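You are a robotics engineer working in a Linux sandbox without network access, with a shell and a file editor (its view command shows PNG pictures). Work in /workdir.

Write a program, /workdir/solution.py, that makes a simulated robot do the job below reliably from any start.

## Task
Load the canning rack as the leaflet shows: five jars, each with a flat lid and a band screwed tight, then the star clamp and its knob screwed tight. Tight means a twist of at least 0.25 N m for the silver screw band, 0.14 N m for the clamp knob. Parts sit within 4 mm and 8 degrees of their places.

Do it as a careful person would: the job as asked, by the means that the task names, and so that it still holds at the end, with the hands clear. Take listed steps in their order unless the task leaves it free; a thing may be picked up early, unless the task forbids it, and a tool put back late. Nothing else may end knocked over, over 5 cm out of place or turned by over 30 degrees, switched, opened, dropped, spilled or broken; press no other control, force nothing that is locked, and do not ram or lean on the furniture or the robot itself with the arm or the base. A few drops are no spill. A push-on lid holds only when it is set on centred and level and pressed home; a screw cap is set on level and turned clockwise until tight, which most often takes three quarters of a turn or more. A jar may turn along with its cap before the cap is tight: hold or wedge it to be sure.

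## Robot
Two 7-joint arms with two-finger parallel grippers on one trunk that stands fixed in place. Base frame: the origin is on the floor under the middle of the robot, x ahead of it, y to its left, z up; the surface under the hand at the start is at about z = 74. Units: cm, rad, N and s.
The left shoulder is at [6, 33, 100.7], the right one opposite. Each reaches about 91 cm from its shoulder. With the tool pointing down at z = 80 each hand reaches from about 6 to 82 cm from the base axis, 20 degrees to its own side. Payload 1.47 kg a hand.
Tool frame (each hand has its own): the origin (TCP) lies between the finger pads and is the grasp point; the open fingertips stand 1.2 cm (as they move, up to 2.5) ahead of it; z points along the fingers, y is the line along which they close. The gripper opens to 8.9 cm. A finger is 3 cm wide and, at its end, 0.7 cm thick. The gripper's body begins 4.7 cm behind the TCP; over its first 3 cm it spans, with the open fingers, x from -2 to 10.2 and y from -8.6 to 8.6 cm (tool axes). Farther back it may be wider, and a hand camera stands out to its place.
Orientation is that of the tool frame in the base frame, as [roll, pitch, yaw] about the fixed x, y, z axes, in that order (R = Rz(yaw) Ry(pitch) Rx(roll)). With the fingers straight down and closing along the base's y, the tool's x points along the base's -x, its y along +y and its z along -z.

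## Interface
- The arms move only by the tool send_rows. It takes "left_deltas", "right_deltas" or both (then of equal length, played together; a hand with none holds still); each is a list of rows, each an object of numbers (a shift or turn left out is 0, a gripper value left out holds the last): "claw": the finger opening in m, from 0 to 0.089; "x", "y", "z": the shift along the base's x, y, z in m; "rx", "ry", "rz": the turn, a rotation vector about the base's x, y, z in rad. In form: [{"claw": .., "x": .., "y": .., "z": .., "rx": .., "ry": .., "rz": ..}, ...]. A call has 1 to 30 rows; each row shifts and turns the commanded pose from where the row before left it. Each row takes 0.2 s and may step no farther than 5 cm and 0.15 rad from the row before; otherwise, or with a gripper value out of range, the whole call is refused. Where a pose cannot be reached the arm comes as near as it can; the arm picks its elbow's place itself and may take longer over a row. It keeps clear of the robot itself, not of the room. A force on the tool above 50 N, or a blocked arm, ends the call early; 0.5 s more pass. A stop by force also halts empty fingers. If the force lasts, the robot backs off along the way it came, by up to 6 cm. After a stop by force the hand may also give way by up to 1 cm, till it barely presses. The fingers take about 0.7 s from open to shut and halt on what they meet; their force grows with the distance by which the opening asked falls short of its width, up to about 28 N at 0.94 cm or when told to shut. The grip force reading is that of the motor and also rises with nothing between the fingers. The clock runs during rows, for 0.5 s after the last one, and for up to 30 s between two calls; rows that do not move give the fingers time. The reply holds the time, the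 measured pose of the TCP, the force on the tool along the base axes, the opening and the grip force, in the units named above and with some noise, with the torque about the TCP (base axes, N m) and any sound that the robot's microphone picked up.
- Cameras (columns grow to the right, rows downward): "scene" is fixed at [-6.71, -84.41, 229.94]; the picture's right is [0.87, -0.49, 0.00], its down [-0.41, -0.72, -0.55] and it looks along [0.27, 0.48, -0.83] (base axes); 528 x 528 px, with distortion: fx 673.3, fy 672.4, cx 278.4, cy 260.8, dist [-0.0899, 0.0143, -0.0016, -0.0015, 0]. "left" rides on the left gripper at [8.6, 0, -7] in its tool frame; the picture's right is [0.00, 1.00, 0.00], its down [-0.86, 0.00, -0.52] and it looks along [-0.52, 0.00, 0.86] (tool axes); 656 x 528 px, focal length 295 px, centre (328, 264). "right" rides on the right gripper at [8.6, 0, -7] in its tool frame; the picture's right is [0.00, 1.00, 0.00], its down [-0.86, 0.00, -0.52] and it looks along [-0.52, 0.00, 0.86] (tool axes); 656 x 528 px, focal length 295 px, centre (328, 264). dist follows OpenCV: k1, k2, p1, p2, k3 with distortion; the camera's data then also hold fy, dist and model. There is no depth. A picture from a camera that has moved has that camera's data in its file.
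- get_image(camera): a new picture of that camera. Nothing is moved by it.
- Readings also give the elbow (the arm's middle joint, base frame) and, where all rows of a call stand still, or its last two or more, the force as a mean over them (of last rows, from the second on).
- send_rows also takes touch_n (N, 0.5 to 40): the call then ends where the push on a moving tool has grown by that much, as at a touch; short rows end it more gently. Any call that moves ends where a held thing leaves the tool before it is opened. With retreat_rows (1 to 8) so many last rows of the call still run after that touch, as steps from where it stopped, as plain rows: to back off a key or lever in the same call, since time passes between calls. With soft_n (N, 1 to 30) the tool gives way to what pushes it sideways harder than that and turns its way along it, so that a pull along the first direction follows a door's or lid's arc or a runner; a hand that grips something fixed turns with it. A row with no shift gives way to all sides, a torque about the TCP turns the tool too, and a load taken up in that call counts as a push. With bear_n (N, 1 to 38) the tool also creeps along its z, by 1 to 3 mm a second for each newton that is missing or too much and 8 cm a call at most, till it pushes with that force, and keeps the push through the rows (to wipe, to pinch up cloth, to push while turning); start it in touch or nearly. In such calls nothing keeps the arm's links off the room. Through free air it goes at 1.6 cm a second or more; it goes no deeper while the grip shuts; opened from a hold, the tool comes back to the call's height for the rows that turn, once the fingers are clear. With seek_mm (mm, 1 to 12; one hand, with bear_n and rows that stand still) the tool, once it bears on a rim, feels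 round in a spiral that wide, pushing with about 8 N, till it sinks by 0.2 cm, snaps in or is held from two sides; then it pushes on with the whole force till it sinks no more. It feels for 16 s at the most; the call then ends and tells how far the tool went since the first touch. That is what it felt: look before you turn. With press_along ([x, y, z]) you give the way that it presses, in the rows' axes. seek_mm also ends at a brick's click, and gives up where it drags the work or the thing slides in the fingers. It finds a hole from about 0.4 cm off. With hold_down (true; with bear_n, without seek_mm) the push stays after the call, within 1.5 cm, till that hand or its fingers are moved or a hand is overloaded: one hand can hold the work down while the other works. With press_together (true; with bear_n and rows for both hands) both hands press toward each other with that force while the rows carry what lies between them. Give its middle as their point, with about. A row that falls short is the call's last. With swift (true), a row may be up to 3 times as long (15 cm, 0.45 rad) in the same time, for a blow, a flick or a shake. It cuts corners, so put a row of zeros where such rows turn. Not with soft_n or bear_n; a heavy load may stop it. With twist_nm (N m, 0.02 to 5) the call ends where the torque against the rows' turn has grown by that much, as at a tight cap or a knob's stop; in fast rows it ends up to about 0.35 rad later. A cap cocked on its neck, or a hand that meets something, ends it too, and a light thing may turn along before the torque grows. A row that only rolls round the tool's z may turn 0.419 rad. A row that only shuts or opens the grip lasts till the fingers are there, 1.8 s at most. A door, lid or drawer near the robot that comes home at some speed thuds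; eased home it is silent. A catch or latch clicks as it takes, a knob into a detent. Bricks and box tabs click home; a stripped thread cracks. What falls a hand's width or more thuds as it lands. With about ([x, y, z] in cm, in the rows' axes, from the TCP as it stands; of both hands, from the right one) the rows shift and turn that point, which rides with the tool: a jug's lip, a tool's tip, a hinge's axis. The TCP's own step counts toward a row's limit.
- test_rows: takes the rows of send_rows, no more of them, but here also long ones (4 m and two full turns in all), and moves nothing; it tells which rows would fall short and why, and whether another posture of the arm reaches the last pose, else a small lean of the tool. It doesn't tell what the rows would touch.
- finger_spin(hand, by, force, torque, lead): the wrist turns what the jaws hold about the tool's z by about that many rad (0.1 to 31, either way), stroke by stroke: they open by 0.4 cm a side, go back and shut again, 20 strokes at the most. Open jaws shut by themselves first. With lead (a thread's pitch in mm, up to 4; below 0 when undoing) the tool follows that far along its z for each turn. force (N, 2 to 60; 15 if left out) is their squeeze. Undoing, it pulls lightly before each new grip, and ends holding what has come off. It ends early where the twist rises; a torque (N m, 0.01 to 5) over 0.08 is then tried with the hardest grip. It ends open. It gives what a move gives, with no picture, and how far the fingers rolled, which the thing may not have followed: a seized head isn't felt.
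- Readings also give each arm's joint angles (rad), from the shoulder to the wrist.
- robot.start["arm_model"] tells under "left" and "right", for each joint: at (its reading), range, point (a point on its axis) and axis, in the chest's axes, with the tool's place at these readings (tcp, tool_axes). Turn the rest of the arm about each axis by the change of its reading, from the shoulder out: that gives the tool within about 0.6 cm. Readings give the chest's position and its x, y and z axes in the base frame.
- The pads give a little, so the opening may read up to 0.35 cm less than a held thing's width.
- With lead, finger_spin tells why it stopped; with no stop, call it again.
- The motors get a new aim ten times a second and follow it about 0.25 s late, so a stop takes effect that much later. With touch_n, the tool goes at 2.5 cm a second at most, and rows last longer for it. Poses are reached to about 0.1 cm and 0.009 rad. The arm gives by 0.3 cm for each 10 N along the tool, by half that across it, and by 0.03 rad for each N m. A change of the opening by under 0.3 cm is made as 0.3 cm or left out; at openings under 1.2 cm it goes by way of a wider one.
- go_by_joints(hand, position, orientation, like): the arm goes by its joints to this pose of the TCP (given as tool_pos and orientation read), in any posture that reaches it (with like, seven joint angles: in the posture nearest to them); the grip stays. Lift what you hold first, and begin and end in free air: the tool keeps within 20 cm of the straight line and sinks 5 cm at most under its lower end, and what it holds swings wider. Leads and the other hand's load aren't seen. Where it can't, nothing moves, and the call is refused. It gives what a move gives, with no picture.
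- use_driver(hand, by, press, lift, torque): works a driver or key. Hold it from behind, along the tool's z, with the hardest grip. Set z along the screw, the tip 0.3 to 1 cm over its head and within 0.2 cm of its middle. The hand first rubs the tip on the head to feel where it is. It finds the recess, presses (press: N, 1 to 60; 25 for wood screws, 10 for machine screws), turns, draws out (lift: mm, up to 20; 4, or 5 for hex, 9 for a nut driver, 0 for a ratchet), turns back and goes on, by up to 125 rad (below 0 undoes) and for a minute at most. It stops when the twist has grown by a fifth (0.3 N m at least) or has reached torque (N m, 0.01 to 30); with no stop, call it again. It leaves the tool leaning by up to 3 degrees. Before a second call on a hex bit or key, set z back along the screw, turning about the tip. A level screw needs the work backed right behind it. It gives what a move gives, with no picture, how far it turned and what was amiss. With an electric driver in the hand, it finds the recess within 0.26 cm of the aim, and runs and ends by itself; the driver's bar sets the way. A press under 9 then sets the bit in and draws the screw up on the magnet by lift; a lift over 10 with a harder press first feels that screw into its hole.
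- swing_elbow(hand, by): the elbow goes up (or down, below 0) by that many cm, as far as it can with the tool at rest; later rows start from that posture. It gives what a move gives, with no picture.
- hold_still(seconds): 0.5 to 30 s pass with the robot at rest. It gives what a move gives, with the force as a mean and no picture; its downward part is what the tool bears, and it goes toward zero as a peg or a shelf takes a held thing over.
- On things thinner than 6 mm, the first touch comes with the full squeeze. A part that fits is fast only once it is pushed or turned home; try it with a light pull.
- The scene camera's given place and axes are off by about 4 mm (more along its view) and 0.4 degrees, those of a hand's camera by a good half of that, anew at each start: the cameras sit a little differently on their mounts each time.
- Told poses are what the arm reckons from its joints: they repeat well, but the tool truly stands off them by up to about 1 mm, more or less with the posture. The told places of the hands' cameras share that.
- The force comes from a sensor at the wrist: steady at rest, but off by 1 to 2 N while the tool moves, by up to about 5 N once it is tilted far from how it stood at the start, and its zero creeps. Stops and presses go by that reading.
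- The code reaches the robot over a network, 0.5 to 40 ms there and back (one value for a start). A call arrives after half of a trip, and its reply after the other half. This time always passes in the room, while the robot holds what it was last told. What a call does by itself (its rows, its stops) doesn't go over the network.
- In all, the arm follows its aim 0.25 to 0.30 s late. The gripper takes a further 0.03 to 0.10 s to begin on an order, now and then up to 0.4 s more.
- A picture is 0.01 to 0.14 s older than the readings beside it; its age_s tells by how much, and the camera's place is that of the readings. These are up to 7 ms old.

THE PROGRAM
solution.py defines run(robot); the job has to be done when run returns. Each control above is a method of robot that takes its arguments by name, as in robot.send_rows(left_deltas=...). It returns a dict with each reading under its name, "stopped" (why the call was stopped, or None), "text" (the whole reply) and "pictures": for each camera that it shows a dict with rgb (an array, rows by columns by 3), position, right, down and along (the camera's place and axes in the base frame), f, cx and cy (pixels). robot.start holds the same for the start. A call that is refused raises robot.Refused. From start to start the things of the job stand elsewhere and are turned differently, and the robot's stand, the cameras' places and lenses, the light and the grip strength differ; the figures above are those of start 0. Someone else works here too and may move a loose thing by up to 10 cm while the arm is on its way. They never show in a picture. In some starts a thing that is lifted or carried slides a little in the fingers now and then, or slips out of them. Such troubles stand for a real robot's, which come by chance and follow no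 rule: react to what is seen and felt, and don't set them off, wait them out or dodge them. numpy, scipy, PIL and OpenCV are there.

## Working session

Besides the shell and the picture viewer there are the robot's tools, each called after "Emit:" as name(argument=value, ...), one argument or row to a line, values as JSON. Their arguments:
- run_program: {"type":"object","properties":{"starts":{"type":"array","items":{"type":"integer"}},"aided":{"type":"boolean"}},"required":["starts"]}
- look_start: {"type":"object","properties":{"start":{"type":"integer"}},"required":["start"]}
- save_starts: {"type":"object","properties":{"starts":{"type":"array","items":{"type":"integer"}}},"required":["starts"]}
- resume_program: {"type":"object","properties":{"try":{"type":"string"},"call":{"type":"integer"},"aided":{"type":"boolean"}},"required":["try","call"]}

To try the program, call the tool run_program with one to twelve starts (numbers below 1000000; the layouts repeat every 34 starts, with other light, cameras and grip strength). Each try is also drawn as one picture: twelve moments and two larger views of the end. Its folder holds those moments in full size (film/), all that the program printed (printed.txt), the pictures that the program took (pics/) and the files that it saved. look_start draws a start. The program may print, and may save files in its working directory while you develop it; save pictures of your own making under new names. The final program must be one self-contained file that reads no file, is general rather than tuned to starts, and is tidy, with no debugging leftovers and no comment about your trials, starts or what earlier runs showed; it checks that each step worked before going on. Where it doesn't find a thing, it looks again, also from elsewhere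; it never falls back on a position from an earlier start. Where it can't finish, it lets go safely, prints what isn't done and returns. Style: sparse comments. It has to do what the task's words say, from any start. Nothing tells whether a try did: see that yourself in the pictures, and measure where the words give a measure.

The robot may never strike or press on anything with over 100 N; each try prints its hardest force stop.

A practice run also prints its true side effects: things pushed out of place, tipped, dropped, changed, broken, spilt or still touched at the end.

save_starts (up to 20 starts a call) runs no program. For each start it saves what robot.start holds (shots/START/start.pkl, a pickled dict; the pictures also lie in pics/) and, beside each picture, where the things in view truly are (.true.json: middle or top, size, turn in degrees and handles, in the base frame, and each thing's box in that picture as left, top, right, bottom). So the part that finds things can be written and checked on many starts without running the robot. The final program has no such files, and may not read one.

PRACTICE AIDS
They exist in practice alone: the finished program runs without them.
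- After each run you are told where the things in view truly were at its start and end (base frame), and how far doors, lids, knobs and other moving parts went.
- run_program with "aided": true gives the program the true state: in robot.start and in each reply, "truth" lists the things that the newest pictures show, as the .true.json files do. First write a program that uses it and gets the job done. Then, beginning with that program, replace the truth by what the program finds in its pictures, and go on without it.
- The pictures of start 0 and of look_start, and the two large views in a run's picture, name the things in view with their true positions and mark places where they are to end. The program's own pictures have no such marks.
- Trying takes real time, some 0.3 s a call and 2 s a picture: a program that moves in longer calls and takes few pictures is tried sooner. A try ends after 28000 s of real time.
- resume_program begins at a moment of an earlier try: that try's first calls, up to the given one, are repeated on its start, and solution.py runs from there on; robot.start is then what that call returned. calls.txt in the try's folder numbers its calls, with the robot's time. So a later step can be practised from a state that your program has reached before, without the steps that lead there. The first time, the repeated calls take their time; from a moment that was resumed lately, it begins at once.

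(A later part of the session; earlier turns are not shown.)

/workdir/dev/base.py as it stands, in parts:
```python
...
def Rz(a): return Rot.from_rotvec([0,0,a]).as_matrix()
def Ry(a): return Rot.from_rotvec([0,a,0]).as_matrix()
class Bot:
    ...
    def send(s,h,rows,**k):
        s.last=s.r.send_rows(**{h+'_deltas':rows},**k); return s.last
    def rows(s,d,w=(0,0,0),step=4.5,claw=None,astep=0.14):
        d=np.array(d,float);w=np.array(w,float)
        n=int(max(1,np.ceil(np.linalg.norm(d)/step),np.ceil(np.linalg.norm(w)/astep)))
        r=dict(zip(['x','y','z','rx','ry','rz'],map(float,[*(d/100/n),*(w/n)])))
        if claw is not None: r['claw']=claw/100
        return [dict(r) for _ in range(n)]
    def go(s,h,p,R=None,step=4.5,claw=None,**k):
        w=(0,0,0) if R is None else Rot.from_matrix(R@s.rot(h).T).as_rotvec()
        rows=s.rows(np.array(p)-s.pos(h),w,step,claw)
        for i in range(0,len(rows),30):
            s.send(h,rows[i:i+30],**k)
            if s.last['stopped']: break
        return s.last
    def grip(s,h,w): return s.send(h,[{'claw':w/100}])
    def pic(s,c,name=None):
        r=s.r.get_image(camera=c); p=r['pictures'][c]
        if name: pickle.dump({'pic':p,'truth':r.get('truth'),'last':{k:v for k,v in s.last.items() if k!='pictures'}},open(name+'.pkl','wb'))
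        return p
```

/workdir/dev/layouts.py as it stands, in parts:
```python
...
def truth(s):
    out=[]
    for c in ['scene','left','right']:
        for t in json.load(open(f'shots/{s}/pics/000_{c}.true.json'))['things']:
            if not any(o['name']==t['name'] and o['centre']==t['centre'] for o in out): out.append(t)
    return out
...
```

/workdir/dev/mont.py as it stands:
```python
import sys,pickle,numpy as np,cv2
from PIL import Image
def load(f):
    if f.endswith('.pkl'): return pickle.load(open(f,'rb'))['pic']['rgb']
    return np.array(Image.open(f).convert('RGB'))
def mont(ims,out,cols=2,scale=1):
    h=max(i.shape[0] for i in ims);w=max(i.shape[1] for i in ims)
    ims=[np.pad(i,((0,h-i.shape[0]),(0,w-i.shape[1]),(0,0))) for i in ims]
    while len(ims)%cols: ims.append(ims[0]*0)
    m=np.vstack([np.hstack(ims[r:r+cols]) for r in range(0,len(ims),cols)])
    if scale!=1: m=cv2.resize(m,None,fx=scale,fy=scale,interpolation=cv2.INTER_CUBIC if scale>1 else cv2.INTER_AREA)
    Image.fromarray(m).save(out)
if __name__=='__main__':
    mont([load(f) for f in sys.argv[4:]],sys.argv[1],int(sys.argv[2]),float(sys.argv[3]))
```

View /workdir/dev/v.png

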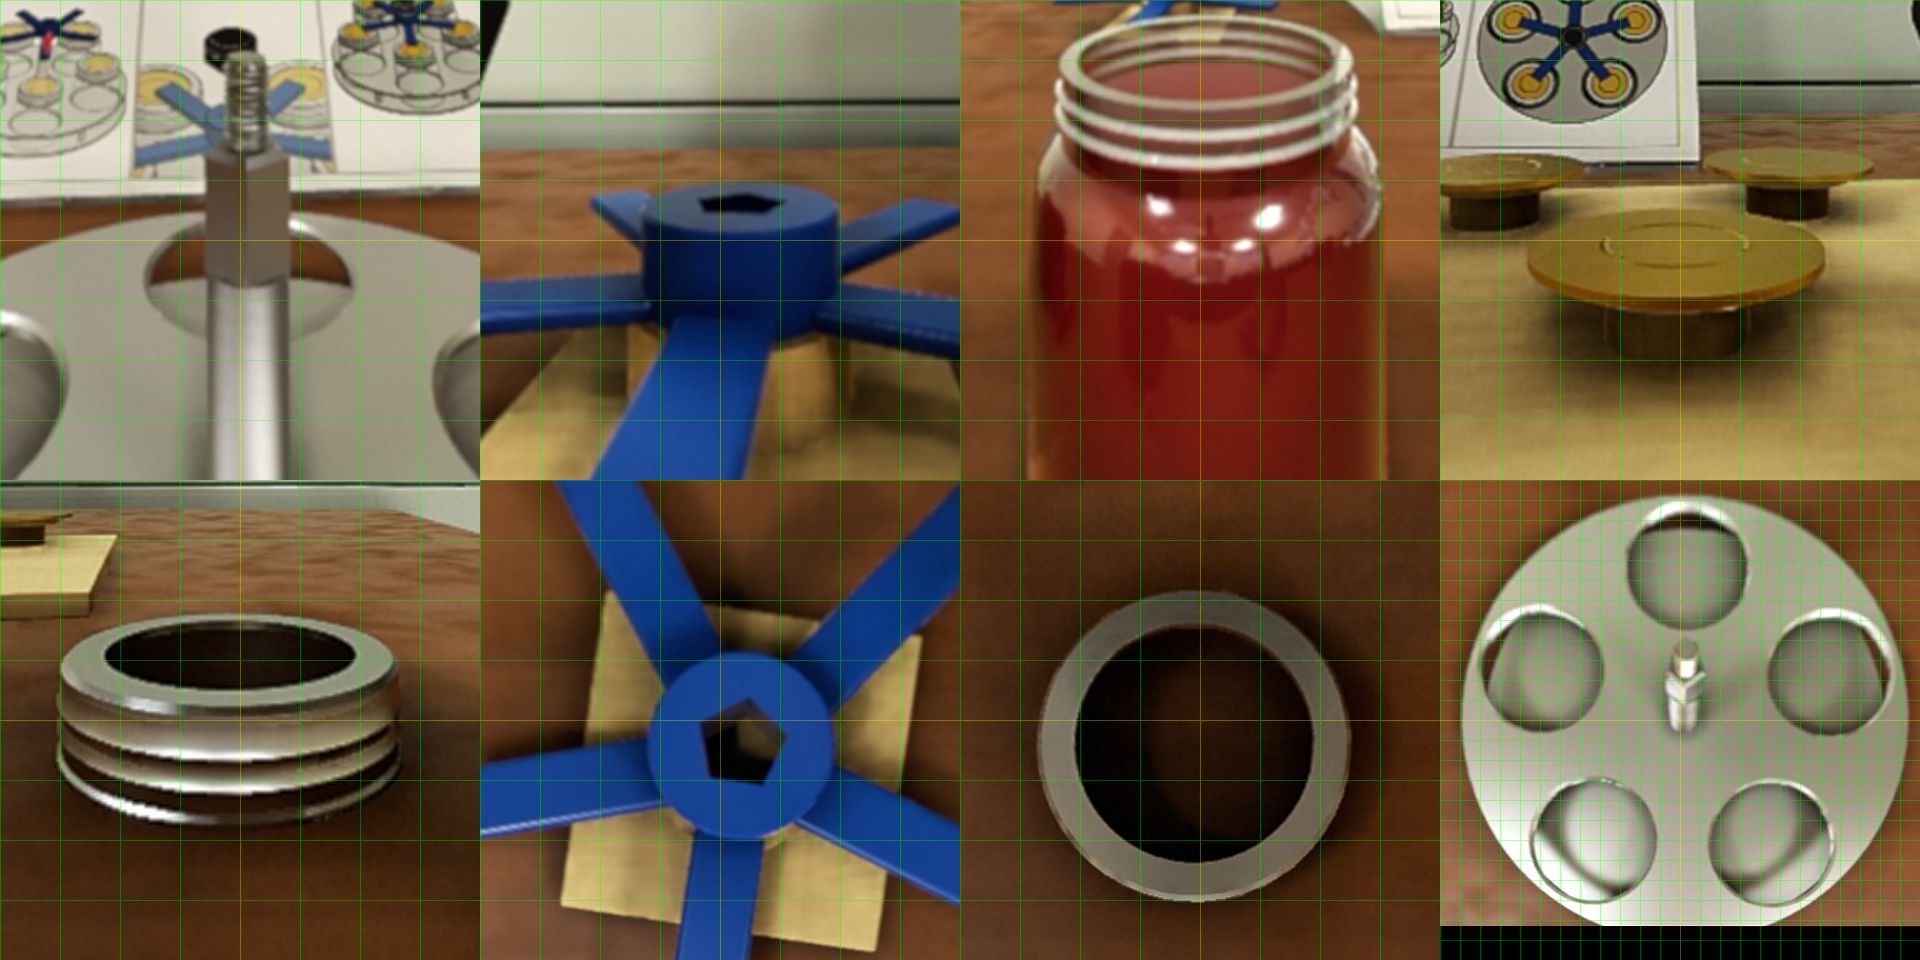

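```bash
cd /workdir; cat > dev/reach.py <<'E'
import sys; sys.path.insert(0,'dev')
from layouts import *
for s in range(34):
    T=truth(s); d=pickle.load(open(f'shots/{s}/start.pkl','rb'))
    def dist(n,sy): return [np.hypot(t['centre'][0]-6,t['centre'][1]-sy) for t in T if n in t['name']]
    rk=[t for t in T if 'rack' in t['name']][0]
    f=lambda l:'%.0f-%.0f'%(min(l),max(l))
    print(s,'rack',rk['centre'][:2],'L %.0f R %.0f'%(dist('rack',33)[0],dist('rack',-33)[0]),'jarL',f(dist('jar',33)),'starL %.0f'%dist('star',33)[0],'lidR',f(dist('lid',-33)),'bandR',f(dist('band',-33)), 'bandbest %.0f'%max(np.minimum(dist('band',33),dist('band',-33))), d['chest position'][2], d['arm_model']['left']['point'][0])
E
python3 dev/reach.py
```

```text
0 rack [52.4, 8.0] L 53 R 62 jarL 28-48 starL 65 lidR 49-58 bandR 36-49 bandbest 42 100.71 [6.0, 33.0, 0.0]
1 rack [49.2, 10.1] L 49 R 61 jarL 32-64 starL 56 lidR 51-63 bandR 29-42 bandbest 42 100.71 [6.0, 33.0, 0.0]
2 rack [58.1, 26.9] L 52 R 79 jarL 34-62 starL 60 lidR 57-69 bandR 35-53 bandbest 53 100.71 [6.0, 33.0, 0.0]
3 rack [65.5, 10.0] L 64 R 73 jarL 45-56 starL 71 lidR 60-71 bandR 49-84 bandbest 83 100.7 [6.0, 33.0, 0.0]
4 rack [51.7, 8.4] L 52 R 62 jarL 38-71 starL 61 lidR 56-67 bandR 44-53 bandbest 53 100.7 [6.0, 33.0, 0.0]
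5 rack [52.1, 9.5] L 52 R 63 jarL 31-45 starL 56 lidR 50-61 bandR 31-55 bandbest 40 100.69 [6.0, 33.0, 0.0]
6 rack [60.8, 14.1] L 58 R 72 jarL 36-54 starL 64 lidR 57-68 bandR 37-57 bandbest 49 100.7 [6.0, 33.0, 0.0]
7 rack [61.6, 9.1] L 61 R 70 jarL 40-58 starL 67 lidR 61-71 bandR 47-52 bandbest 48 100.71 [6.0, 33.0, 0.0]
8 rack [68.0, 7.5] L 67 R 74 jarL 46-55 starL 76 lidR 63-74 bandR 47-56 bandbest 56 100.72 [6.0, 33.0, 0.0]
9 rack [64.2, 17.6] L 60 R 77 jarL 43-63 starL 70 lidR 67-77 bandR 43-56 bandbest 56 100.7 [6.0, 33.0, 0.0]
10 rack [55.5, 10.0] L 55 R 66 jarL 31-44 starL 60 lidR 55-66 bandR 36-48 bandbest 48 100.67 [6.0, 33.0, 0.0]
11 rack [62.7, 19.2] L 58 R 77 jarL 36-50 starL 65 lidR 60-72 bandR 39-57 bandbest 57 100.7 [6.0, 33.0, 0.0]
12 rack [56.0, 9.3] L 55 R 65 jarL 34-45 starL 59 lidR 58-69 bandR 36-49 bandbest 49 100.71 [6.0, 33.0, 0.0]
13 rack [60.9, 19.8] L 56 R 76 jarL 35-49 starL 65 lidR 57-67 bandR 37-61 bandbest 50 100.71 [6.0, 33.0, 0.0]
14 rack [61.2, 10.9] L 59 R 71 jarL 34-45 starL 63 lidR 59-69 bandR 34-49 bandbest 48 100.7 [6.0, 33.0, 0.0]
15 rack [55.5, 5.0] L 57 R 62 jarL 36-47 starL 54 lidR 54-64 bandR 38-46 bandbest 46 100.69 [6.0, 33.0, 0.0]
16 rack [46.9, 14.6] L 45 R 63 jarL 30-58 starL 56 lidR 51-64 bandR 37-46 bandbest 46 100.71 [6.0, 33.0, 0.0]
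17 rack [63.5, 9.7] L 62 R 72 jarL 39-51 starL 62 lidR 67-76 bandR 37-54 bandbest 54 100.68 [6.0, 33.0, 0.0]
18 rack [55.5, 15.0] L 53 R 69 jarL 38-60 starL 61 lidR 58-69 bandR 40-76 bandbest 73 100.7 [6.0, 33.0, 0.0]
19 rack [56.8, 15.0] L 54 R 70 jarL 34-68 starL 61 lidR 58-69 bandR 46-65 bandbest 65 100.68 [6.0, 33.0, 0.0]
20 rack [60.5, 10.0] L 59 R 69 jarL 39-55 starL 66 lidR 61-72 bandR 46-78 bandbest 78 100.7 [6.0, 33.0, 0.0]
21 rack [56.1, 17.0] L 53 R 71 jarL 27-42 starL 59 lidR 51-63 bandR 30-69 bandbest 69 100.7 [6.0, 33.0, 0.0]
22 rack [56.1, 9.3] L 55 R 66 jarL 30-50 starL 53 lidR 50-61 bandR 41-66 bandbest 66 100.7 [6.0, 33.0, 0.0]
23 rack [64.0, 13.2] L 61 R 74 jarL 40-50 starL 65 lidR 65-75 bandR 42-50 bandbest 50 100.71 [6.0, 33.0, 0.0]
24 rack [64.2, 19.6] L 60 R 78 jarL 39-70 starL 66 lidR 64-75 bandR 46-57 bandbest 51 100.69 [6.0, 33.0, 0.0]
25 rack [52.5, 9.7] L 52 R 63 jarL 30-40 starL 66 lidR 54-65 bandR 33-48 bandbest 48 100.69 [6.0, 33.0, 0.0]
26 rack [59.4, 26.0] L 54 R 80 jarL 35-56 starL 72 lidR 64-76 bandR 46-61 bandbest 54 100.7 [6.0, 33.0, 0.0]
27 rack [58.3, 2.8] L 60 R 63 jarL 36-49 starL 61 lidR 54-65 bandR 40-47 bandbest 47 100.7 [6.0, 33.0, 0.0]
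28 rack [66.7, 20.2] L 62 R 81 jarL 39-60 starL 66 lidR 62-74 bandR 43-57 bandbest 57 100.72 [6.0, 33.0, 0.0]
29 rack [56.5, 16.1] L 53 R 70 jarL 34-53 starL 63 lidR 58-70 bandR 37-84 bandbest 68 100.72 [6.0, 33.0, 0.0]
30 rack [60.5, 25.0] L 55 R 80 jarL 37-66 starL 67 lidR 64-77 bandR 45-64 bandbest 55 100.69 [6.0, 33.0, 0.0]
31 rack [63.0, 4.0] L 64 R 68 jarL 34-58 starL 63 lidR 56-66 bandR 36-45 bandbest 45 100.68 [6.0, 33.0, 0.0]
32 rack [52.7, 10.3] L 52 R 64 jarL 39-68 starL 65 lidR 62-74 bandR 42-80 bandbest 76 100.69 [6.0, 33.0, 0.0]
33 rack [55.6, 5.2] L 57 R 63 jarL 40-50 starL 64 lidR 60-71 bandR 41-64 bandbest 64 100.69 [6.0, 33.0, 0.0]
```

```bash
cd /workdir; cat >> dev/base.py <<'E'
def tip(w): return 1.2+np.sqrt(5.5**2-(3.5465-(8.89-w)/2)**2)-4.2039
def tool(yaw,tilt=0): return Rz(yaw)@Ry(-tilt)@np.diag([1.,-1,-1])
def brief(b,h,tag=''):
    l=b.last
    print(tag,'t',l['time'],'p',l[h+'_tool_pos'],'yaw',l[h+'_orientation'][2],'F',l[h+'_contact_force'],'T',l[h+'_wrist_torque'],'gap',l[h+'_finger_gap'],l[h+'_finger_force'],l['stopped'] or '')
def extra(b):
    keys=('left_','right_','time','chest','right joints','left joints')
    print('   >>',[t for t in b.last['text'].split('\n') if not t.startswith(keys)])
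def near(b,p,r=4):
    t=b.r.get_image(camera='scene')['truth']
    for o in t:
        if np.hypot(o['centre'][0]-p[0],o['centre'][1]-p[1])<r: print('   ',o['name'],o['centre'],o['yaw'],o['tilt'],o['foot_top_z'])
def turn(b,h,a):
    b.send(h,b.rows((0,0,0),(0,0,a),astep=0.4))
E
cat > dev/e3.py <<'E'
def run(robot):
    b=Bot(robot)
    b.go('right',[40,-30,100]); b.go('left',[45,25,98])
    for h in ['left','right']: print([t for t in b.last['text'].split('\n') if 'allow' in t], b.last[h+'_joint angles'])
    turn(b,'left',2.0); turn(b,'right',-2.0)
    for h in ['left','right']: print(b.last[h+'_joint angles'], b.last[h+'_orientation'])
E
cat dev/base.py dev/e3.py > solution.py
```

```text
(no output)
```

Emit:
run_program(
  starts=[0],
)

```text
start 0: the program ran to its end; ended at 5 s after 4 calls; force stops 0; side effects: none; picture: runs/006_start0/film.png
truly, at the start (base frame, cm): round canning rack middle [52.4, 8.0, 79.6], turned -91.0 degrees; open strawberry jam jar middle [44.1, 34.3, 77.6], turned -109.0 degrees; flat gold lid middle [60.3, -11.8, 76.0], turned -83.0 degrees; open strawberry jam jar middle [35.1, 16.6, 77.6], turned 43.0 degrees; flat gold lid middle [61.3, -19.9, 76.0], turned -83.0 degrees; open strawberry jam jar middle [33.3, 40.4, 77.6], turned -31.0 degrees; flat gold lid middle [62.3, -28.1, 76.0], turned -83.0 degrees; open strawberry jam jar middle [44.0, 45.1, 77.6], turned 13.0 degrees; flat gold lid middle [53.0, -16.8, 76.0], turned -83.0 degrees; open strawberry jam jar middle [47.8, 57.0, 77.6], turned 97.0 degrees; flat gold lid middle [54.0, -24.9, 76.0], turned -83.0 degrees; blue star clamp middle [70.9, 37.2, 77.0], turned -63.0 degrees; silver screw band middle [32.9, 7.7, 74.7], turned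 11.0 degrees; silver screw band middle [33.8, -1.5, 74.7], turned 65.0 degrees; silver screw band middle [42.8, -24.4, 74.7], turned 98.0 degrees; silver screw band middle [42.1, -38.0, 74.7], turned -27.0 degrees
truly, at the end (base frame, cm): round canning rack middle [52.4, 8.0, 79.6], turned -91.0 degrees; open strawberry jam jar middle [44.1, 34.3, 77.6], turned -109.0 degrees; flat gold lid middle [60.3, -11.8, 76.0], turned -83.0 degrees; open strawberry jam jar middle [35.1, 16.6, 77.6], turned 43.0 degrees; flat gold lid middle [61.3, -19.9, 76.0], turned -83.0 degrees; open strawberry jam jar middle [33.3, 40.4, 77.6], turned -31.0 degrees; flat gold lid middle [62.3, -28.1, 76.0], turned -83.0 degrees; open strawberry jam jar middle [44.0, 45.1, 77.6], turned 13.0 degrees; flat gold lid middle [53.0, -16.8, 76.0], turned -83.0 degrees; open strawberry jam jar middle [47.8, 57.0, 77.6], turned 97.0 degrees; flat gold lid middle [54.0, -24.9, 76.0], turned -83.0 degrees; blue star clamp middle [70.9, 37.2, 77.0], turned -63.0 degrees; silver screw band middle [32.9, 7.7, 74.7], turned 11.0 degrees; silver screw band middle [33.8, -1.5, 74.7], turned 65.0 degrees; silver screw band middle [42.8, -24.4, 74.7], turned 98.0 degrees; silver screw band middle [42.1, -38.0, 74.7], turned -27.0 degrees
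["left joints allow a turn about the tool's z of: [0.175, -6.109]"] [0.609, -0.265, -0.375, 2.258, -0.103, 1.134, -2.854]
["left joints allow a turn about the tool's z of: [0.175, -6.109]"] [1.222, -0.798, -0.864, 2.344, -0.583, 1.417, -2.503]
[0.363, -0.25, -0.148, 2.26, -0.04, 1.129, -0.906] [-3.141, 0.0, -1.143]
[0.757, -0.552, -0.555, 2.372, -0.295, 1.265, -0.777] [-3.141, 0.003, 1.139]
```

```bash
cd /workdir; cat > dev/e3.py <<'E'
def run(robot):
    b=Bot(robot)
    b.go('right',[45,-30,100]); b.go('left',[45,25,98])
    turn(b,'left',2.0); turn(b,'right',-2.0)
    L,R='left','right'
    b.go(L,[50,15,95],tool(0)); b.go(R,[50,-12,97],tool(-1.57,-1.0)); b.pic(R,'hand_side')
    b.go(L,[50,15,95],tool(1.57)); b.pic(R,'hand_back'); b.grip(L,5.6); b.pic(R,'hand_back56')
    b.go(R,[50,-25,97],tool(0))
    H=np.array([46.41,12.51])
    b.go(L,[44.1,34.3,90],tool(0),claw=7.4); b.go(L,[44.1,34.3,79.7]); brief(b,L)
    b.grip(L,4.5); brief(b,L,'grip'); b.go(L,[44.1,34.3,92]); b.last=robot.hold_still(seconds=1); brief(b,L,'lift'); b.pic(L,'jar_held')
    b.go(L,[*H,92],tool(-0.65)); b.go(L,[*H,83.5],tool(-0.65)); b.pic(L,'jar_over')
    b.go(L,[*H,79],step=0.5,touch_n=4); brief(b,L,'down'); extra(b)
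    b.grip(L,7.0); b.go(L,[*H,92]); b.pic(L,'jar_in'); near(b,H)
    b.go(L,[45,35,98])
    P=[53,-16.8]
    b.go(R,[*P,85],tool(0),claw=6.0); b.go(R,[*P,75.7+tip(4.8)]); brief(b,R); b.grip(R,4.3); brief(b,R,'lid'); near(b,P)
    b.go(R,[*P,90]); b.pic(R,'lid_held'); near(b,P)
    b.go(R,[*H,90],tool(0.6)); b.go(R,[*H,86],tool(0.6)); b.pic(R,'lid_over')
    b.go(R,[*H,83],step=0.2,touch_n=2); brief(b,R,'down'); extra(b); near(b,H); b.pic(R,'lid_down')
    b.grip(R,6.0); b.go(R,[*H,90]); near(b,H); b.pic(R,'lid_on')
    P=[42.8,-24.4]
    b.go(R,[*P,90],tool(0),claw=7.0); b.go(R,[*P,74.3+tip(5.6)]); brief(b,R); b.grip(R,4.5); brief(b,R,'band'); near(b,P)
    b.go(R,[*P,90]); b.pic(R,'band_held')
    b.go(R,[*H,90],tool(1.5)); b.go(R,[*H,85.5],tool(1.5)); b.pic(R,'band_over')
    b.go(R,[*H,82],step=0.2,touch_n=3); brief(b,R,'down'); extra(b); near(b,H); b.pic(R,'band_down')
E
cat dev/base.py dev/e3.py > solution.py
```

```text
(no output)
```

Emit:
run_program(
  starts=[0],
  aided=true,
)

```text
start 0: the program ran to its end; ended at 67 s after 56 calls; force stops 0; side effects: cr band2 is still touched; picture: runs/007_start0/film.png
truly, at the start (base frame, cm): round canning rack middle [52.4, 8.0, 79.6], turned -91.0 degrees; open strawberry jam jar middle [44.1, 34.3, 77.6], turned -109.0 degrees; flat gold lid middle [60.3, -11.8, 76.0], turned -83.0 degrees; open strawberry jam jar middle [35.1, 16.6, 77.6], turned 43.0 degrees; flat gold lid middle [61.3, -19.9, 76.0], turned -83.0 degrees; open strawberry jam jar middle [33.3, 40.4, 77.6], turned -31.0 degrees; flat gold lid middle [62.3, -28.1, 76.0], turned -83.0 degrees; open strawberry jam jar middle [44.0, 45.1, 77.6], turned 13.0 degrees; flat gold lid middle [53.0, -16.8, 76.0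], turned -83.0 degrees; open strawberry jam jar middle [47.8, 57.0, 77.6], turned 97.0 degrees; flat gold lid middle [54.0, -24.9, 76.0], turned -83.0 degrees; blue star clamp middle [70.9, 37.2, 77.0], turned -63.0 degrees; silver screw band middle [32.9, 7.7, 74.7], turned 11.0 degrees; silver screw band middle [33.8, -1.5, 74.7], turned 65.0 degrees; silver screw band middle [42.8, -24.4, 74.7], turned 98.0 degrees; silver screw band middle [42.1, -38.0, 74.7], turned -27.0 degrees
truly, at the end (base frame, cm): round canning rack middle [52.4, 8.0, 79.6], turned -91.0 degrees; open strawberry jam jar middle [46.5, 12.5, 78.3], turned -147.0 degrees; flat gold lid middle [60.3, -11.8, 76.0], turned -83.0 degrees; open strawberry jam jar middle [35.1, 16.6, 77.6], turned 43.0 degrees; flat gold lid middle [61.3, -19.9, 76.0], turned -83.0 degrees; open strawberry jam jar middle [33.3, 40.4, 77.6], turned -31.0 degrees; flat gold lid middle [62.3, -28.1, 76.0], turned -83.0 degrees; open strawberry jam jar middle [44.0, 45.1, 77.6], turned 13.0 degrees; flat gold lid middle [46.5, 12.6, 81.8], turned -47.0 degrees; open strawberry jam jar middle [47.8, 57.0, 77.6], turned 97.0 degrees; flat gold lid middle [54.0, -24.9, 76.0], turned -83.0 degrees; blue star clamp middle [70.9, 37.2, 77.0], turned -63.0 degrees; silver screw band middle [32.9, 7.7, 74.7], turned 11.0 degrees; silver screw band middle [33.8, -1.5, 74.7], turned 65.0 degrees; silver screw band middle [46.5, 12.5, 81.9], turned -175.0 degrees; silver screw band middle [42.1, -38.0, 74.7], turned -27.0 degrees
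5.8 27.8 
lift t 27.8 p [44.18, 34.3, 92.03] yaw 0.002 F [0.0, 0.1, -2.1] T [-0.02, -0.01, -0.01] gap 5.8 28.2 
down t 34.2 p [46.4, 12.45, 80.42] yaw -0.653 F [-0.1, 0.2, -1.7] T [-0.03, -0.02, 0.0] gap 5.8 27.6 stopped in row 9 (left hand): the force on the tool changed by as much as was asked; the commanded pose now lies on the row's line, as far along as the tool got
   >> ["stopped in row 9 (left hand): the force on the tool changed by as much as was asked; the commanded pose now lies on the row's line, as far along as the tool got"]
    open strawberry jam jar [46.4, 12.5, 78.3] -146.0 0 [74.7, 81.9]
 t 41.3 p [52.97, -16.86, 77.93] yaw 0.0 F [0.1, -0.1, 0.4] T [0.01, 0.01, 0.0] gap 6.01 0.0 
lid t 43.2 p [52.96, -16.85, 77.95] yaw 0.0 F [0.1, -0.3, 0.3] T [0.04, 0.02, 0.0] gap 4.8 18.5 
    flat gold lid [53.0, -16.8, 76.0] -83.0 1 [75.8, 76.3]
    flat gold lid [53.0, -16.7, 88.1] -83.0 1 [87.8, 88.3]
down t 50.4 p [46.49, 12.54, 84.11] yaw 0.604 F [0.0, -0.5, 0.2] T [0.04, -0.01, 0.0] gap 4.8 18.6 stopped in row 12 (right hand): the force on the tool changed by as much as was asked; the commanded pose now lies on the row's line, as far along as the tool got
   >> ["stopped in row 12 (right hand): the force on the tool changed by as much as was asked; the commanded pose now lies on the row's line, as far along as the tool got"]
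    open strawberry jam jar [46.4, 12.5, 78.3] -146.0 0 [74.7, 81.9]
    flat gold lid [46.5, 12.6, 82.2] -48.0 1 [82.0, 82.5]
    open strawberry jam jar [46.4, 12.5, 78.3] -146.0 0 [74.7, 81.9]
    flat gold lid [46.4, 12.5, 81.8] -47.0 0 [81.6, 82.1]
 t 56.9 p [42.79, -24.42, 76.51] yaw -0.004 F [0.2, 0.0, 0.7] T [0.02, 0.03, 0.01] gap 6.96 0.1 
band t 58.6 p [42.78, -24.51, 76.48] yaw -0.004 F [-0.2, -0.2, 0.2] T [0.03, -0.01, 0.01] gap 5.49 25.9 
    silver screw band [42.7, -24.5, 74.8] 99.0 0 [74.0, 75.6]
down t 66.8 p [46.5, 12.53, 83.54] yaw 1.501 F [0.1, -0.2, 0.6] T [0.05, 0.03, 0.0] gap 5.49 25.9 stopped in row 12 (right hand): the force on the tool changed by as much as was asked; the commanded pose now lies on the row's line, as far along as the tool got
   >> ["stopped in row 12 (right hand): the force on the tool changed by as much as was asked; the commanded pose now lies on the row's line, as far along as the tool got"]
    open strawberry jam jar [46.5, 12.5, 78.3] -147.0 0 [74.7, 81.9]
    flat gold lid [46.5, 12.6, 81.8] -47.0 0 [81.6, 82.1]
    silver screw band [46.5, 12.5, 81.9] -175.0 0 [81.1, 82.6]
```

```bash
cd /workdir; python3 -c "
import sys; sys.path.insert(0,'dev')
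from mont import *
r='runs/007_start0/'
mont([load(r+n+'.pkl')[::-1,::-1] for n in ['hand_side','hand_back','hand_back56']]+[load(r+n+'.pkl') for n in ['jar_over','lid_over','band_over']],'dev/v.png',3,0.9)
"
cat > dev/e4.py <<'E'
def run(robot):
    b=Bot(robot); R='right'; H=[46.5,12.5]
    for s in range(3):
        for i in range(4):
            b.send(R,b.rows((0,0,0),(0,0,-0.7),astep=0.1),bear_n=5,twist_nm=0.3); brief(b,R,'turn')
            if b.last['stopped']: break
        near(b,H)
        if b.last['stopped']: break
        b.grip(R,6.5); turn(b,R,2.8); b.grip(R,4.5); brief(b,R,'regrip')
    b.last=robot.hold_still(seconds=1); brief(b,R)
E
cat dev/base.py dev/e4.py > solution.py
```

```text
(no output)
```

Emit:
resume_program(
  try="runs/007_start0",
  call=56,
  aided=true,
)

```text
start 0: the program ran to its end; ended at 105 s after 25 calls; force stops 0; side effects: cr jar0 is still touched; cr band2 is still touched; picture: runs/008_start0/film.png
truly, at the start (base frame, cm): round canning rack middle [52.4, 8.0, 79.6], turned -91.0 degrees; open strawberry jam jar middle [44.1, 34.3, 77.6], turned -109.0 degrees; flat gold lid middle [60.3, -11.8, 76.0], turned -83.0 degrees; open strawberry jam jar middle [35.1, 16.6, 77.6], turned 43.0 degrees; flat gold lid middle [61.3, -19.9, 76.0], turned -83.0 degrees; open strawberry jam jar middle [33.3, 40.4, 77.6], turned -31.0 degrees; flat gold lid middle [62.3, -28.1, 76.0], turned -83.0 degrees; open strawberry jam jar middle [44.0, 45.1, 77.6], turned 13.0 degrees; flat gold lid middle [53.0, -16.8, 76.0], turned -83.0 degrees; open strawberry jam jar middle [47.8, 57.0, 77.6], turned 97.0 degrees; flat gold lid middle [54.0, -24.9, 76.0], turned -83.0 degrees; blue star clamp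 middle [70.9, 37.2, 77.0], turned -63.0 degrees; silver screw band middle [32.9, 7.7, 74.7], turned 11.0 degrees; silver screw band middle [33.8, -1.5, 74.7], turned 65.0 degrees; silver screw band middle [42.8, -24.4, 74.7], turned 98.0 degrees; silver screw band middle [42.1, -38.0, 74.7], turned -27.0 degrees
truly, at the end (base frame, cm): round canning rack middle [52.4, 8.0, 79.6], turned -91.0 degrees; open strawberry jam jar middle [46.5, 12.7, 78.3], turned 111.0 degrees; flat gold lid middle [60.3, -11.8, 76.0], turned -83.0 degrees; open strawberry jam jar middle [35.1, 16.6, 77.6], turned 43.0 degrees; flat gold lid middle [61.3, -19.9, 76.0], turned -83.0 degrees; open strawberry jam jar middle [33.3, 40.4, 77.6], turned -31.0 degrees; flat gold lid middle [62.3, -28.1, 76.0], turned -83.0 degrees; open strawberry jam jar middle [44.0, 45.1, 77.6], turned 13.0 degrees; flat gold lid middle [46.5, 12.6, 81.8], turned -149.0 degrees; open strawberry jam jar middle [47.8, 57.0, 77.6], turned 97.0 degrees; flat gold lid middle [54.0, -24.9, 76.0], turned -83.0 degrees; blue star clamp middle [70.9, 37.2, 77.0], turned -63.0 degrees; silver screw band middle [32.9, 7.7, 74.7], turned 11.0 degrees; silver screw band middle [33.8, -1.5, 74.7], turned 65.0 degrees; silver screw band middle [46.5, 12.7, 81.5], turned 76.0 degrees; silver screw band middle [42.1, -38.0, 74.7], turned -27.0 degrees
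turn t 68.9 p [46.62, 12.54, 83.5] yaw 0.799 F [0.5, -0.2, 4.5] T [0.06, 0.09, 0.04] gap 5.43 25.1 
turn t 70.8 p [46.66, 12.48, 83.46] yaw 0.094 F [0.1, -2.5, 6.5] T [-0.27, -0.03, 0.04] gap 5.43 24.8 
turn t 72.7 p [46.59, 12.36, 83.42] yaw -0.604 F [0.7, -2.2, 3.9] T [-0.16, 0.09, 0.05] gap 5.43 24.1 
turn t 74.7 p [46.53, 12.37, 83.37] yaw -1.305 F [-1.4, -3.4, 4.5] T [-0.03, 0.11, 0.04] gap 5.43 25.0 
    open strawberry jam jar [46.5, 12.6, 78.3] -151.0 0 [74.7, 81.9]
    flat gold lid [46.5, 12.7, 81.8] -51.0 0 [81.6, 82.1]
    silver screw band [46.5, 12.6, 81.7] 27.0 0 [81.0, 82.5]
regrip t 79.0 p [46.5, 12.54, 83.16] yaw 1.501 F [0.0, -0.3, 0.4] T [0.02, 0.03, 0.03] gap 5.53 27.3 
turn t 80.9 p [46.51, 12.55, 83.12] yaw 0.801 F [-1.6, -1.7, 3.4] T [-0.02, -0.02, 0.03] gap 5.53 26.9 
turn t 82.8 p [46.49, 12.56, 83.07] yaw 0.099 F [-1.7, -1.3, 3.4] T [-0.06, 0.01, 0.05] gap 5.53 27.2 
turn t 84.8 p [46.49, 12.54, 83.02] yaw -0.606 F [-2.0, -2.3, 5.4] T [-0.06, 0.05, 0.05] gap 5.53 27.1 
turn t 86.7 p [46.48, 12.54, 82.98] yaw -1.304 F [-1.3, -1.8, 4.0] T [-0.02, 0.08, 0.04] gap 5.53 27.5 
    open strawberry jam jar [46.5, 12.7, 78.3] -153.0 0 [74.7, 81.9]
    flat gold lid [46.5, 12.7, 81.8] -53.0 0 [81.6, 82.1]
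    silver screw band [46.5, 12.7, 81.5] -134.0 0 [80.8, 82.3]
regrip t 91.0 p [46.45, 12.51, 82.74] yaw 1.499 F [-0.5, -0.4, 0.4] T [0.05, -0.03, 0.02] gap 5.56 25.1 
turn t 93.0 p [46.43, 12.51, 82.7] yaw 0.798 F [-2.0, -1.6, 5.0] T [-0.07, 0.03, 0.04] gap 5.56 25.1 
turn t 95.3 p [46.49, 12.59, 82.59] yaw 0.105 F [-2.6, -1.7, 5.7] T [-0.02, 0.08, 0.16] gap 5.56 24.8 
turn t 97.2 p [46.48, 12.49, 82.43] yaw -0.602 F [-0.4, -0.7, 3.9] T [0.04, 0.06, 0.13] gap 5.53 24.1 
turn t 99.2 p [46.41, 12.48, 82.41] yaw -1.305 F [-1.6, -2.4, 4.3] T [-0.07, 0.12, 0.03] gap 5.49 23.2 
    open strawberry jam jar [46.4, 12.7, 78.3] 111.0 0 [74.7, 81.9]
    flat gold lid [46.4, 12.7, 81.8] -149.0 0 [81.6, 82.1]
    silver screw band [46.4, 12.7, 81.5] 76.0 0 [80.7, 82.3]
regrip t 103.9 p [46.44, 12.58, 82.27] yaw 1.503 F [-1.5, 0.4, 0.3] T [0.07, 0.05, 0.03] gap 5.53 27.9 
 t 105.4 p [46.47, 12.56, 82.27] yaw 1.501 F [-1.7, 0.6, 0.4] T [0.07, 0.06, 0.04] gap 5.53 27.1
```

View /workdir/dev/v.png

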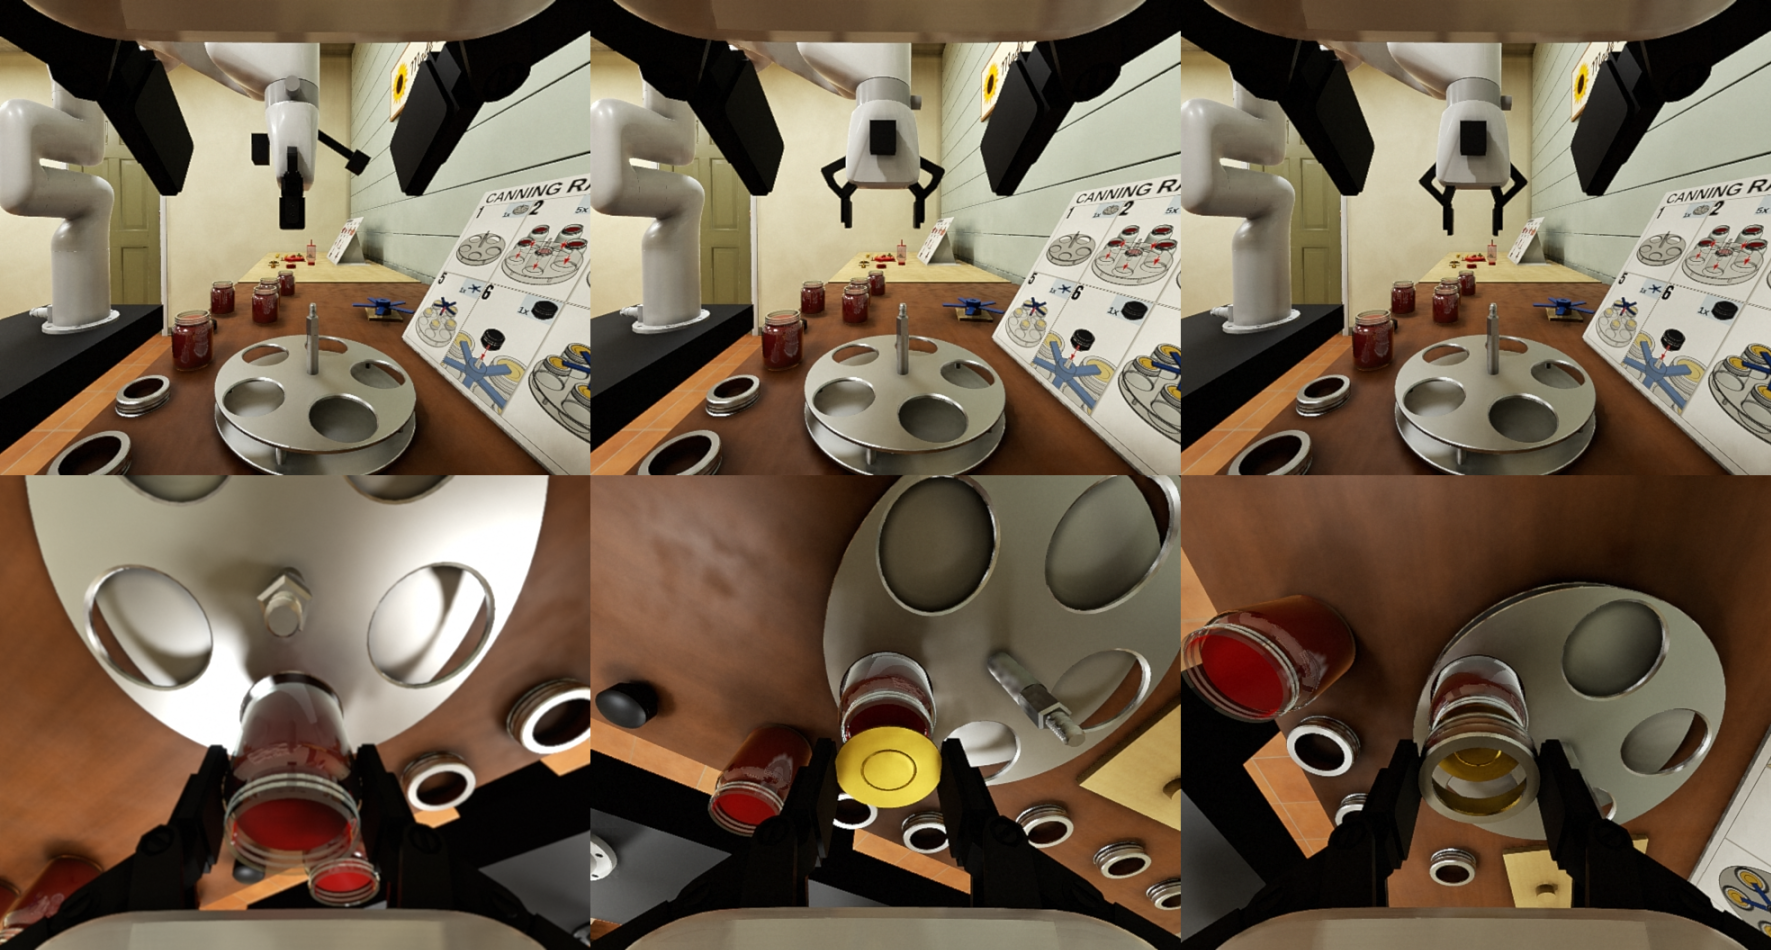

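```bash
cd /workdir; cat runs/008_start0/calls.txt | sed -n 55,75p | tr '\n' ';'
cat > dev/e4.py <<'E'
def run(robot):
    b=Bot(robot); R='right'; H=[46.45,12.6]
    b.grip(R,6.5); b.go(R,[*H,83.4]); b.grip(R,0); brief(b,R,'regrip')
    b.send(R,[{}]*3,bear_n=20); brief(b,R,'bear')
    for i in range(16):
        b.send(R,b.rows((0,0,0),(0,0,-0.15 if i else -0.6),astep=0.05),bear_n=20 if i<11 else 30); brief(b,R,'turn')
        if i%3==0: near(b,H)
        if 'sound' in b.last['text'] or 'heard' in b.last['text']: extra(b)
    near(b,H)
    b.last=robot.hold_still(seconds=1); brief(b,R)
E
cat dev/base.py dev/e4.py > solution.py
```

```text
55 66.8 s get_image;56 66.9 s get_image;57 68.9 s send_rows;58 70.8 s send_rows;59 72.7 s send_rows;60 74.7 s send_rows;61 74.7 s get_image;62 76.1 s send_rows;63 78.0 s send_rows;64 79.0 s send_rows;65 80.9 s send_rows;66 82.8 s send_rows;67 84.8 s send_rows;68 86.7 s send_rows;69 86.7 s get_image;70 88.1 s send_rows;71 90.1 s send_rows;72 91.0 s send_rows;73 93.0 s send_rows;74 95.3 s send_rows;75 97.2 s send_rows;
```

Emit:
resume_program(
  try="runs/008_start0",
  call=72,
  aided=true,
)

```text
start 0: the program ran to its end; ended at 118 s after 28 calls; force stops 0; side effects: cr jar0 is still touched; cr band2 is still touched; picture: runs/009_start0/film.png
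truly, at the start (base frame, cm): round canning rack middle [52.4, 8.0, 79.6], turned -91.0 degrees; open strawberry jam jar middle [44.1, 34.3, 77.6], turned -109.0 degrees; flat gold lid middle [60.3, -11.8, 76.0], turned -83.0 degrees; open strawberry jam jar middle [35.1, 16.6, 77.6], turned 43.0 degrees; flat gold lid middle [61.3, -19.9, 76.0], turned -83.0 degrees; open strawberry jam jar middle [33.3, 40.4, 77.6], turned -31.0 degrees; flat gold lid middle [62.3, -28.1, 76.0], turned -83.0 degrees; open strawberry jam jar middle [44.0, 45.1, 77.6], turned 13.0 degrees; flat gold lid middle [53.0, -16.8, 76.0], turned -83.0 degrees; open strawberry jam jar middle [47.8, 57.0, 77.6], turned 97.0 degrees; flat gold lid middle [54.0, -24.9, 76.0], turned -83.0 degrees; blue star clamp middle [70.9, 37.2, 77.0], turned -63.0 degrees; silver screw band middle [32.9, 7.7, 74.7], turned 11.0 degrees; silver screw band middle [33.8, -1.5, 74.7], turned 65.0 degrees; silver screw band middle [42.8, -24.4, 74.7], turned 98.0 degrees; silver screw band middle [42.1, -38.0, 74.7], turned -27.0 degrees
truly, at the end (base frame, cm): round canning rack middle [50.9, 8.2, 79.6], turned -106.0 degrees; open strawberry jam jar middle [46.3, 14.3, 78.3], turned 127.0 degrees; flat gold lid middle [60.3, -11.8, 76.0], turned -83.0 degrees; open strawberry jam jar middle [35.1, 16.6, 77.6], turned 43.0 degrees; flat gold lid middle [61.3, -19.9, 76.0], turned -83.0 degrees; open strawberry jam jar middle [33.3, 40.4, 77.6], turned -31.0 degrees; flat gold lid middle [62.3, -28.1, 76.0], turned -83.0 degrees; open strawberry jam jar middle [44.0, 45.1, 77.6], turned 13.0 degrees; flat gold lid middle [46.3, 14.3, 81.8], turned -134.0 degrees; open strawberry jam jar middle [47.8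, 57.0, 77.6], turned 97.0 degrees; flat gold lid middle [54.0, -24.9, 76.0], turned -83.0 degrees; blue star clamp middle [70.9, 37.2, 77.0], turned -63.0 degrees; silver screw band middle [32.9, 7.7, 74.7], turned 11.0 degrees; silver screw band middle [33.8, -1.5, 74.7], turned 65.0 degrees; silver screw band middle [46.3, 14.3, 81.5], turned 94.0 degrees; silver screw band middle [42.1, -38.0, 74.7], turned -27.0 degrees
0 
    open strawberry jam jar [46.4, 12.7, 78.3] -167.0 0 [74.7, 81.9]
    flat gold lid [46.4, 12.7, 81.8] -67.0 0 [81.6, 82.1]
    silver screw band [46.4, 12.7, 81.5] 168.0 0 [80.7, 82.2]
turn t 103.3 p [46.95, 12.78, 82.29] yaw 0.309 F [0.6, -3.9, 19.7] T [-0.3, 0.0, 0.43] gap 5.53 27.8 
turn t 104.5 p [46.95, 12.68, 82.27] yaw 0.164 F [-1.0, -5.8, 20.6] T [-0.28, 0.05, 0.58] gap 5.53 28.0 
turn t 105.6 p [47.0, 12.6, 82.27] yaw 0.009 F [-0.3, -6.7, 21.0] T [-0.51, 0.18, 0.47] gap 5.53 27.7 
    open strawberry jam jar [46.4, 12.7, 78.3] 174.0 0 [74.7, 81.9]
    flat gold lid [46.4, 12.7, 81.8] -86.0 0 [81.6, 82.1]
    silver screw band [46.4, 12.7, 81.5] 144.0 0 [80.7, 82.2]
turn t 106.8 p [47.0, 12.51, 82.26] yaw -0.138 F [-1.4, -8.4, 21.3] T [-0.44, 0.16, 0.56] gap 5.53 28.5 
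turn t 107.9 p [46.96, 12.35, 82.25] yaw -0.283 F [-1.6, -10.7, 21.1] T [-0.36, 0.22, 0.57] gap 5.53 27.6 
turn t 109.0 p [47.0, 12.25, 82.28] yaw -0.437 F [-1.3, -11.3, 22.1] T [-0.34, 0.27, 0.59] gap 5.53 28.3 
    open strawberry jam jar [46.3, 12.7, 78.3] 154.0 0 [74.7, 81.9]
    flat gold lid [46.3, 12.7, 81.8] -106.0 0 [81.6, 82.1]
    silver screw band [46.3, 12.7, 81.5] 124.0 0 [80.7, 82.2]
turn t 110.2 p [47.06, 12.16, 82.3] yaw -0.588 F [-2.1, -13.4, 22.4] T [-0.29, 0.34, 0.53] gap 5.43 26.2 
turn t 111.4 p [47.05, 12.13, 82.25] yaw -0.731 F [-5.6, -16.9, 30.4] T [-0.38, 0.65, 0.73] gap 5.49 27.8 
turn t 112.5 p [46.94, 12.19, 82.26] yaw -0.873 F [-6.3, -17.0, 31.2] T [-0.09, 0.65, 0.85] gap 5.53 27.5 
    open strawberry jam jar [46.1, 13.2, 78.3] 144.0 0 [74.7, 81.9]
    flat gold lid [46.2, 13.2, 81.8] -117.0 0 [81.6, 82.1]
    silver screw band [46.1, 13.2, 81.5] 111.0 0 [80.7, 82.2]
turn t 113.7 p [46.8, 12.27, 82.24] yaw -1.024 F [-7.1, -15.1, 28.3] T [-0.12, 0.75, 0.74] gap 5.53 27.6 
turn t 114.8 p [46.64, 12.37, 82.23] yaw -1.178 F [-10.3, -16.1, 31.1] T [0.03, 0.64, 0.76] gap 5.56 28.2 
turn t 116.0 p [46.65, 12.55, 82.25] yaw -1.325 F [-8.6, -12.5, 28.0] T [0.1, 0.67, 0.68] gap 5.53 27.1 
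    open strawberry jam jar [46.2, 14.2, 78.3] 127.0 0 [74.7, 81.9]
    flat gold lid [46.3, 14.3, 81.8] -133.0 0 [81.6, 82.1]
    silver screw band [46.3, 14.3, 81.5] 94.0 0 [80.7, 82.2]
    open strawberry jam jar [46.2, 14.2, 78.3] 127.0 0 [74.7, 81.9]
    flat gold lid [46.3, 14.3, 81.8] -133.0 0 [81.6, 82.1]
    silver screw band [46.3, 14.3, 81.5] 94.0 0 [80.7, 82.2]
 t 117.5 p [46.65, 12.56, 82.25] yaw -1.332 F [-9.1, -12.4, 27.9] T [0.1, 0.6, 0.48] gap 5.53 27.3
```

```bash
cd /workdir; head -14 runs/009_start0/printed.txt
```

```text
regrip t 94.6 p [46.48, 12.64, 83.38] yaw 1.499 F [0.3, -0.3, -0.1] T [0.04, 0.03, 0.0] gap 5.56 27.4 
bear t 95.7 p [46.49, 12.78, 82.92] yaw 1.501 F [-4.1, -3.8, 13.2] T [-0.06, 0.12, 0.02] gap 5.56 27.5 
turn t 98.7 p [46.6, 12.9, 82.3] yaw 0.904 F [-5.2, -4.9, 20.3] T [-0.05, 0.13, 0.19] gap 5.56 27.5 
    open strawberry jam jar [46.4, 12.7, 78.3] -158.0 0 [74.7, 81.9]
    flat gold lid [46.4, 12.7, 81.8] -58.0 0 [81.6, 82.1]
    silver screw band [46.4, 12.7, 81.5] -167.0 0 [80.7, 82.3]
turn t 99.8 p [46.66, 12.92, 82.28] yaw 0.768 F [-3.6, -5.1, 19.6] T [-0.08, 0.13, 0.43] gap 5.56 28.1 
turn t 101.0 p [46.75, 12.86, 82.28] yaw 0.614 F [-2.4, -3.4, 18.9] T [-0.09, 0.09, 0.37] gap 5.56 28.1 
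turn t 102.1 p [46.82, 12.8, 82.29] yaw 0.461 F [-1.8, -3.9, 20.1] T [-0.19, -0.01, 0.26] gap 5.56 28.0 
    open strawberry jam jar [46.4, 12.7, 78.3] -167.0 0 [74.7, 81.9]
    flat gold lid [46.4, 12.7, 81.8] -67.0 0 [81.6, 82.1]
    silver screw band [46.4, 12.7, 81.5] 168.0 0 [80.7, 82.2]
turn t 103.3 p [46.95, 12.78, 82.29] yaw 0.309 F [0.6, -3.9, 19.7] T [-0.3, 0.0, 0.43] gap 5.53 27.8 
turn t 104.5 p [46.95, 12.68, 82.27] yaw 0.164 F [-1.0, -5.8, 20.6] T [-0.28, 0.05, 0.58] gap 5.53 28.0 
```

```bash
cd /workdir; cat > dev/e4.py <<'E'
def run(robot):
    b=Bot(robot); R='right'; H=[46.45,12.6]
    b.grip(R,6.5); b.go(R,[*H,83.6]); b.grip(R,0); brief(b,R,'regrip')
    for i in range(9):
        b.send(R,[{'z':-0.001}]+[{}]*3); brief(b,R,'push')
    b.last=robot.hold_still(seconds=3); brief(b,R)
    b.last=robot.hold_still(seconds=3); brief(b,R)
    near(b,H)
E
cat dev/base.py dev/e4.py > solution.py
```

```text
(no output)
```

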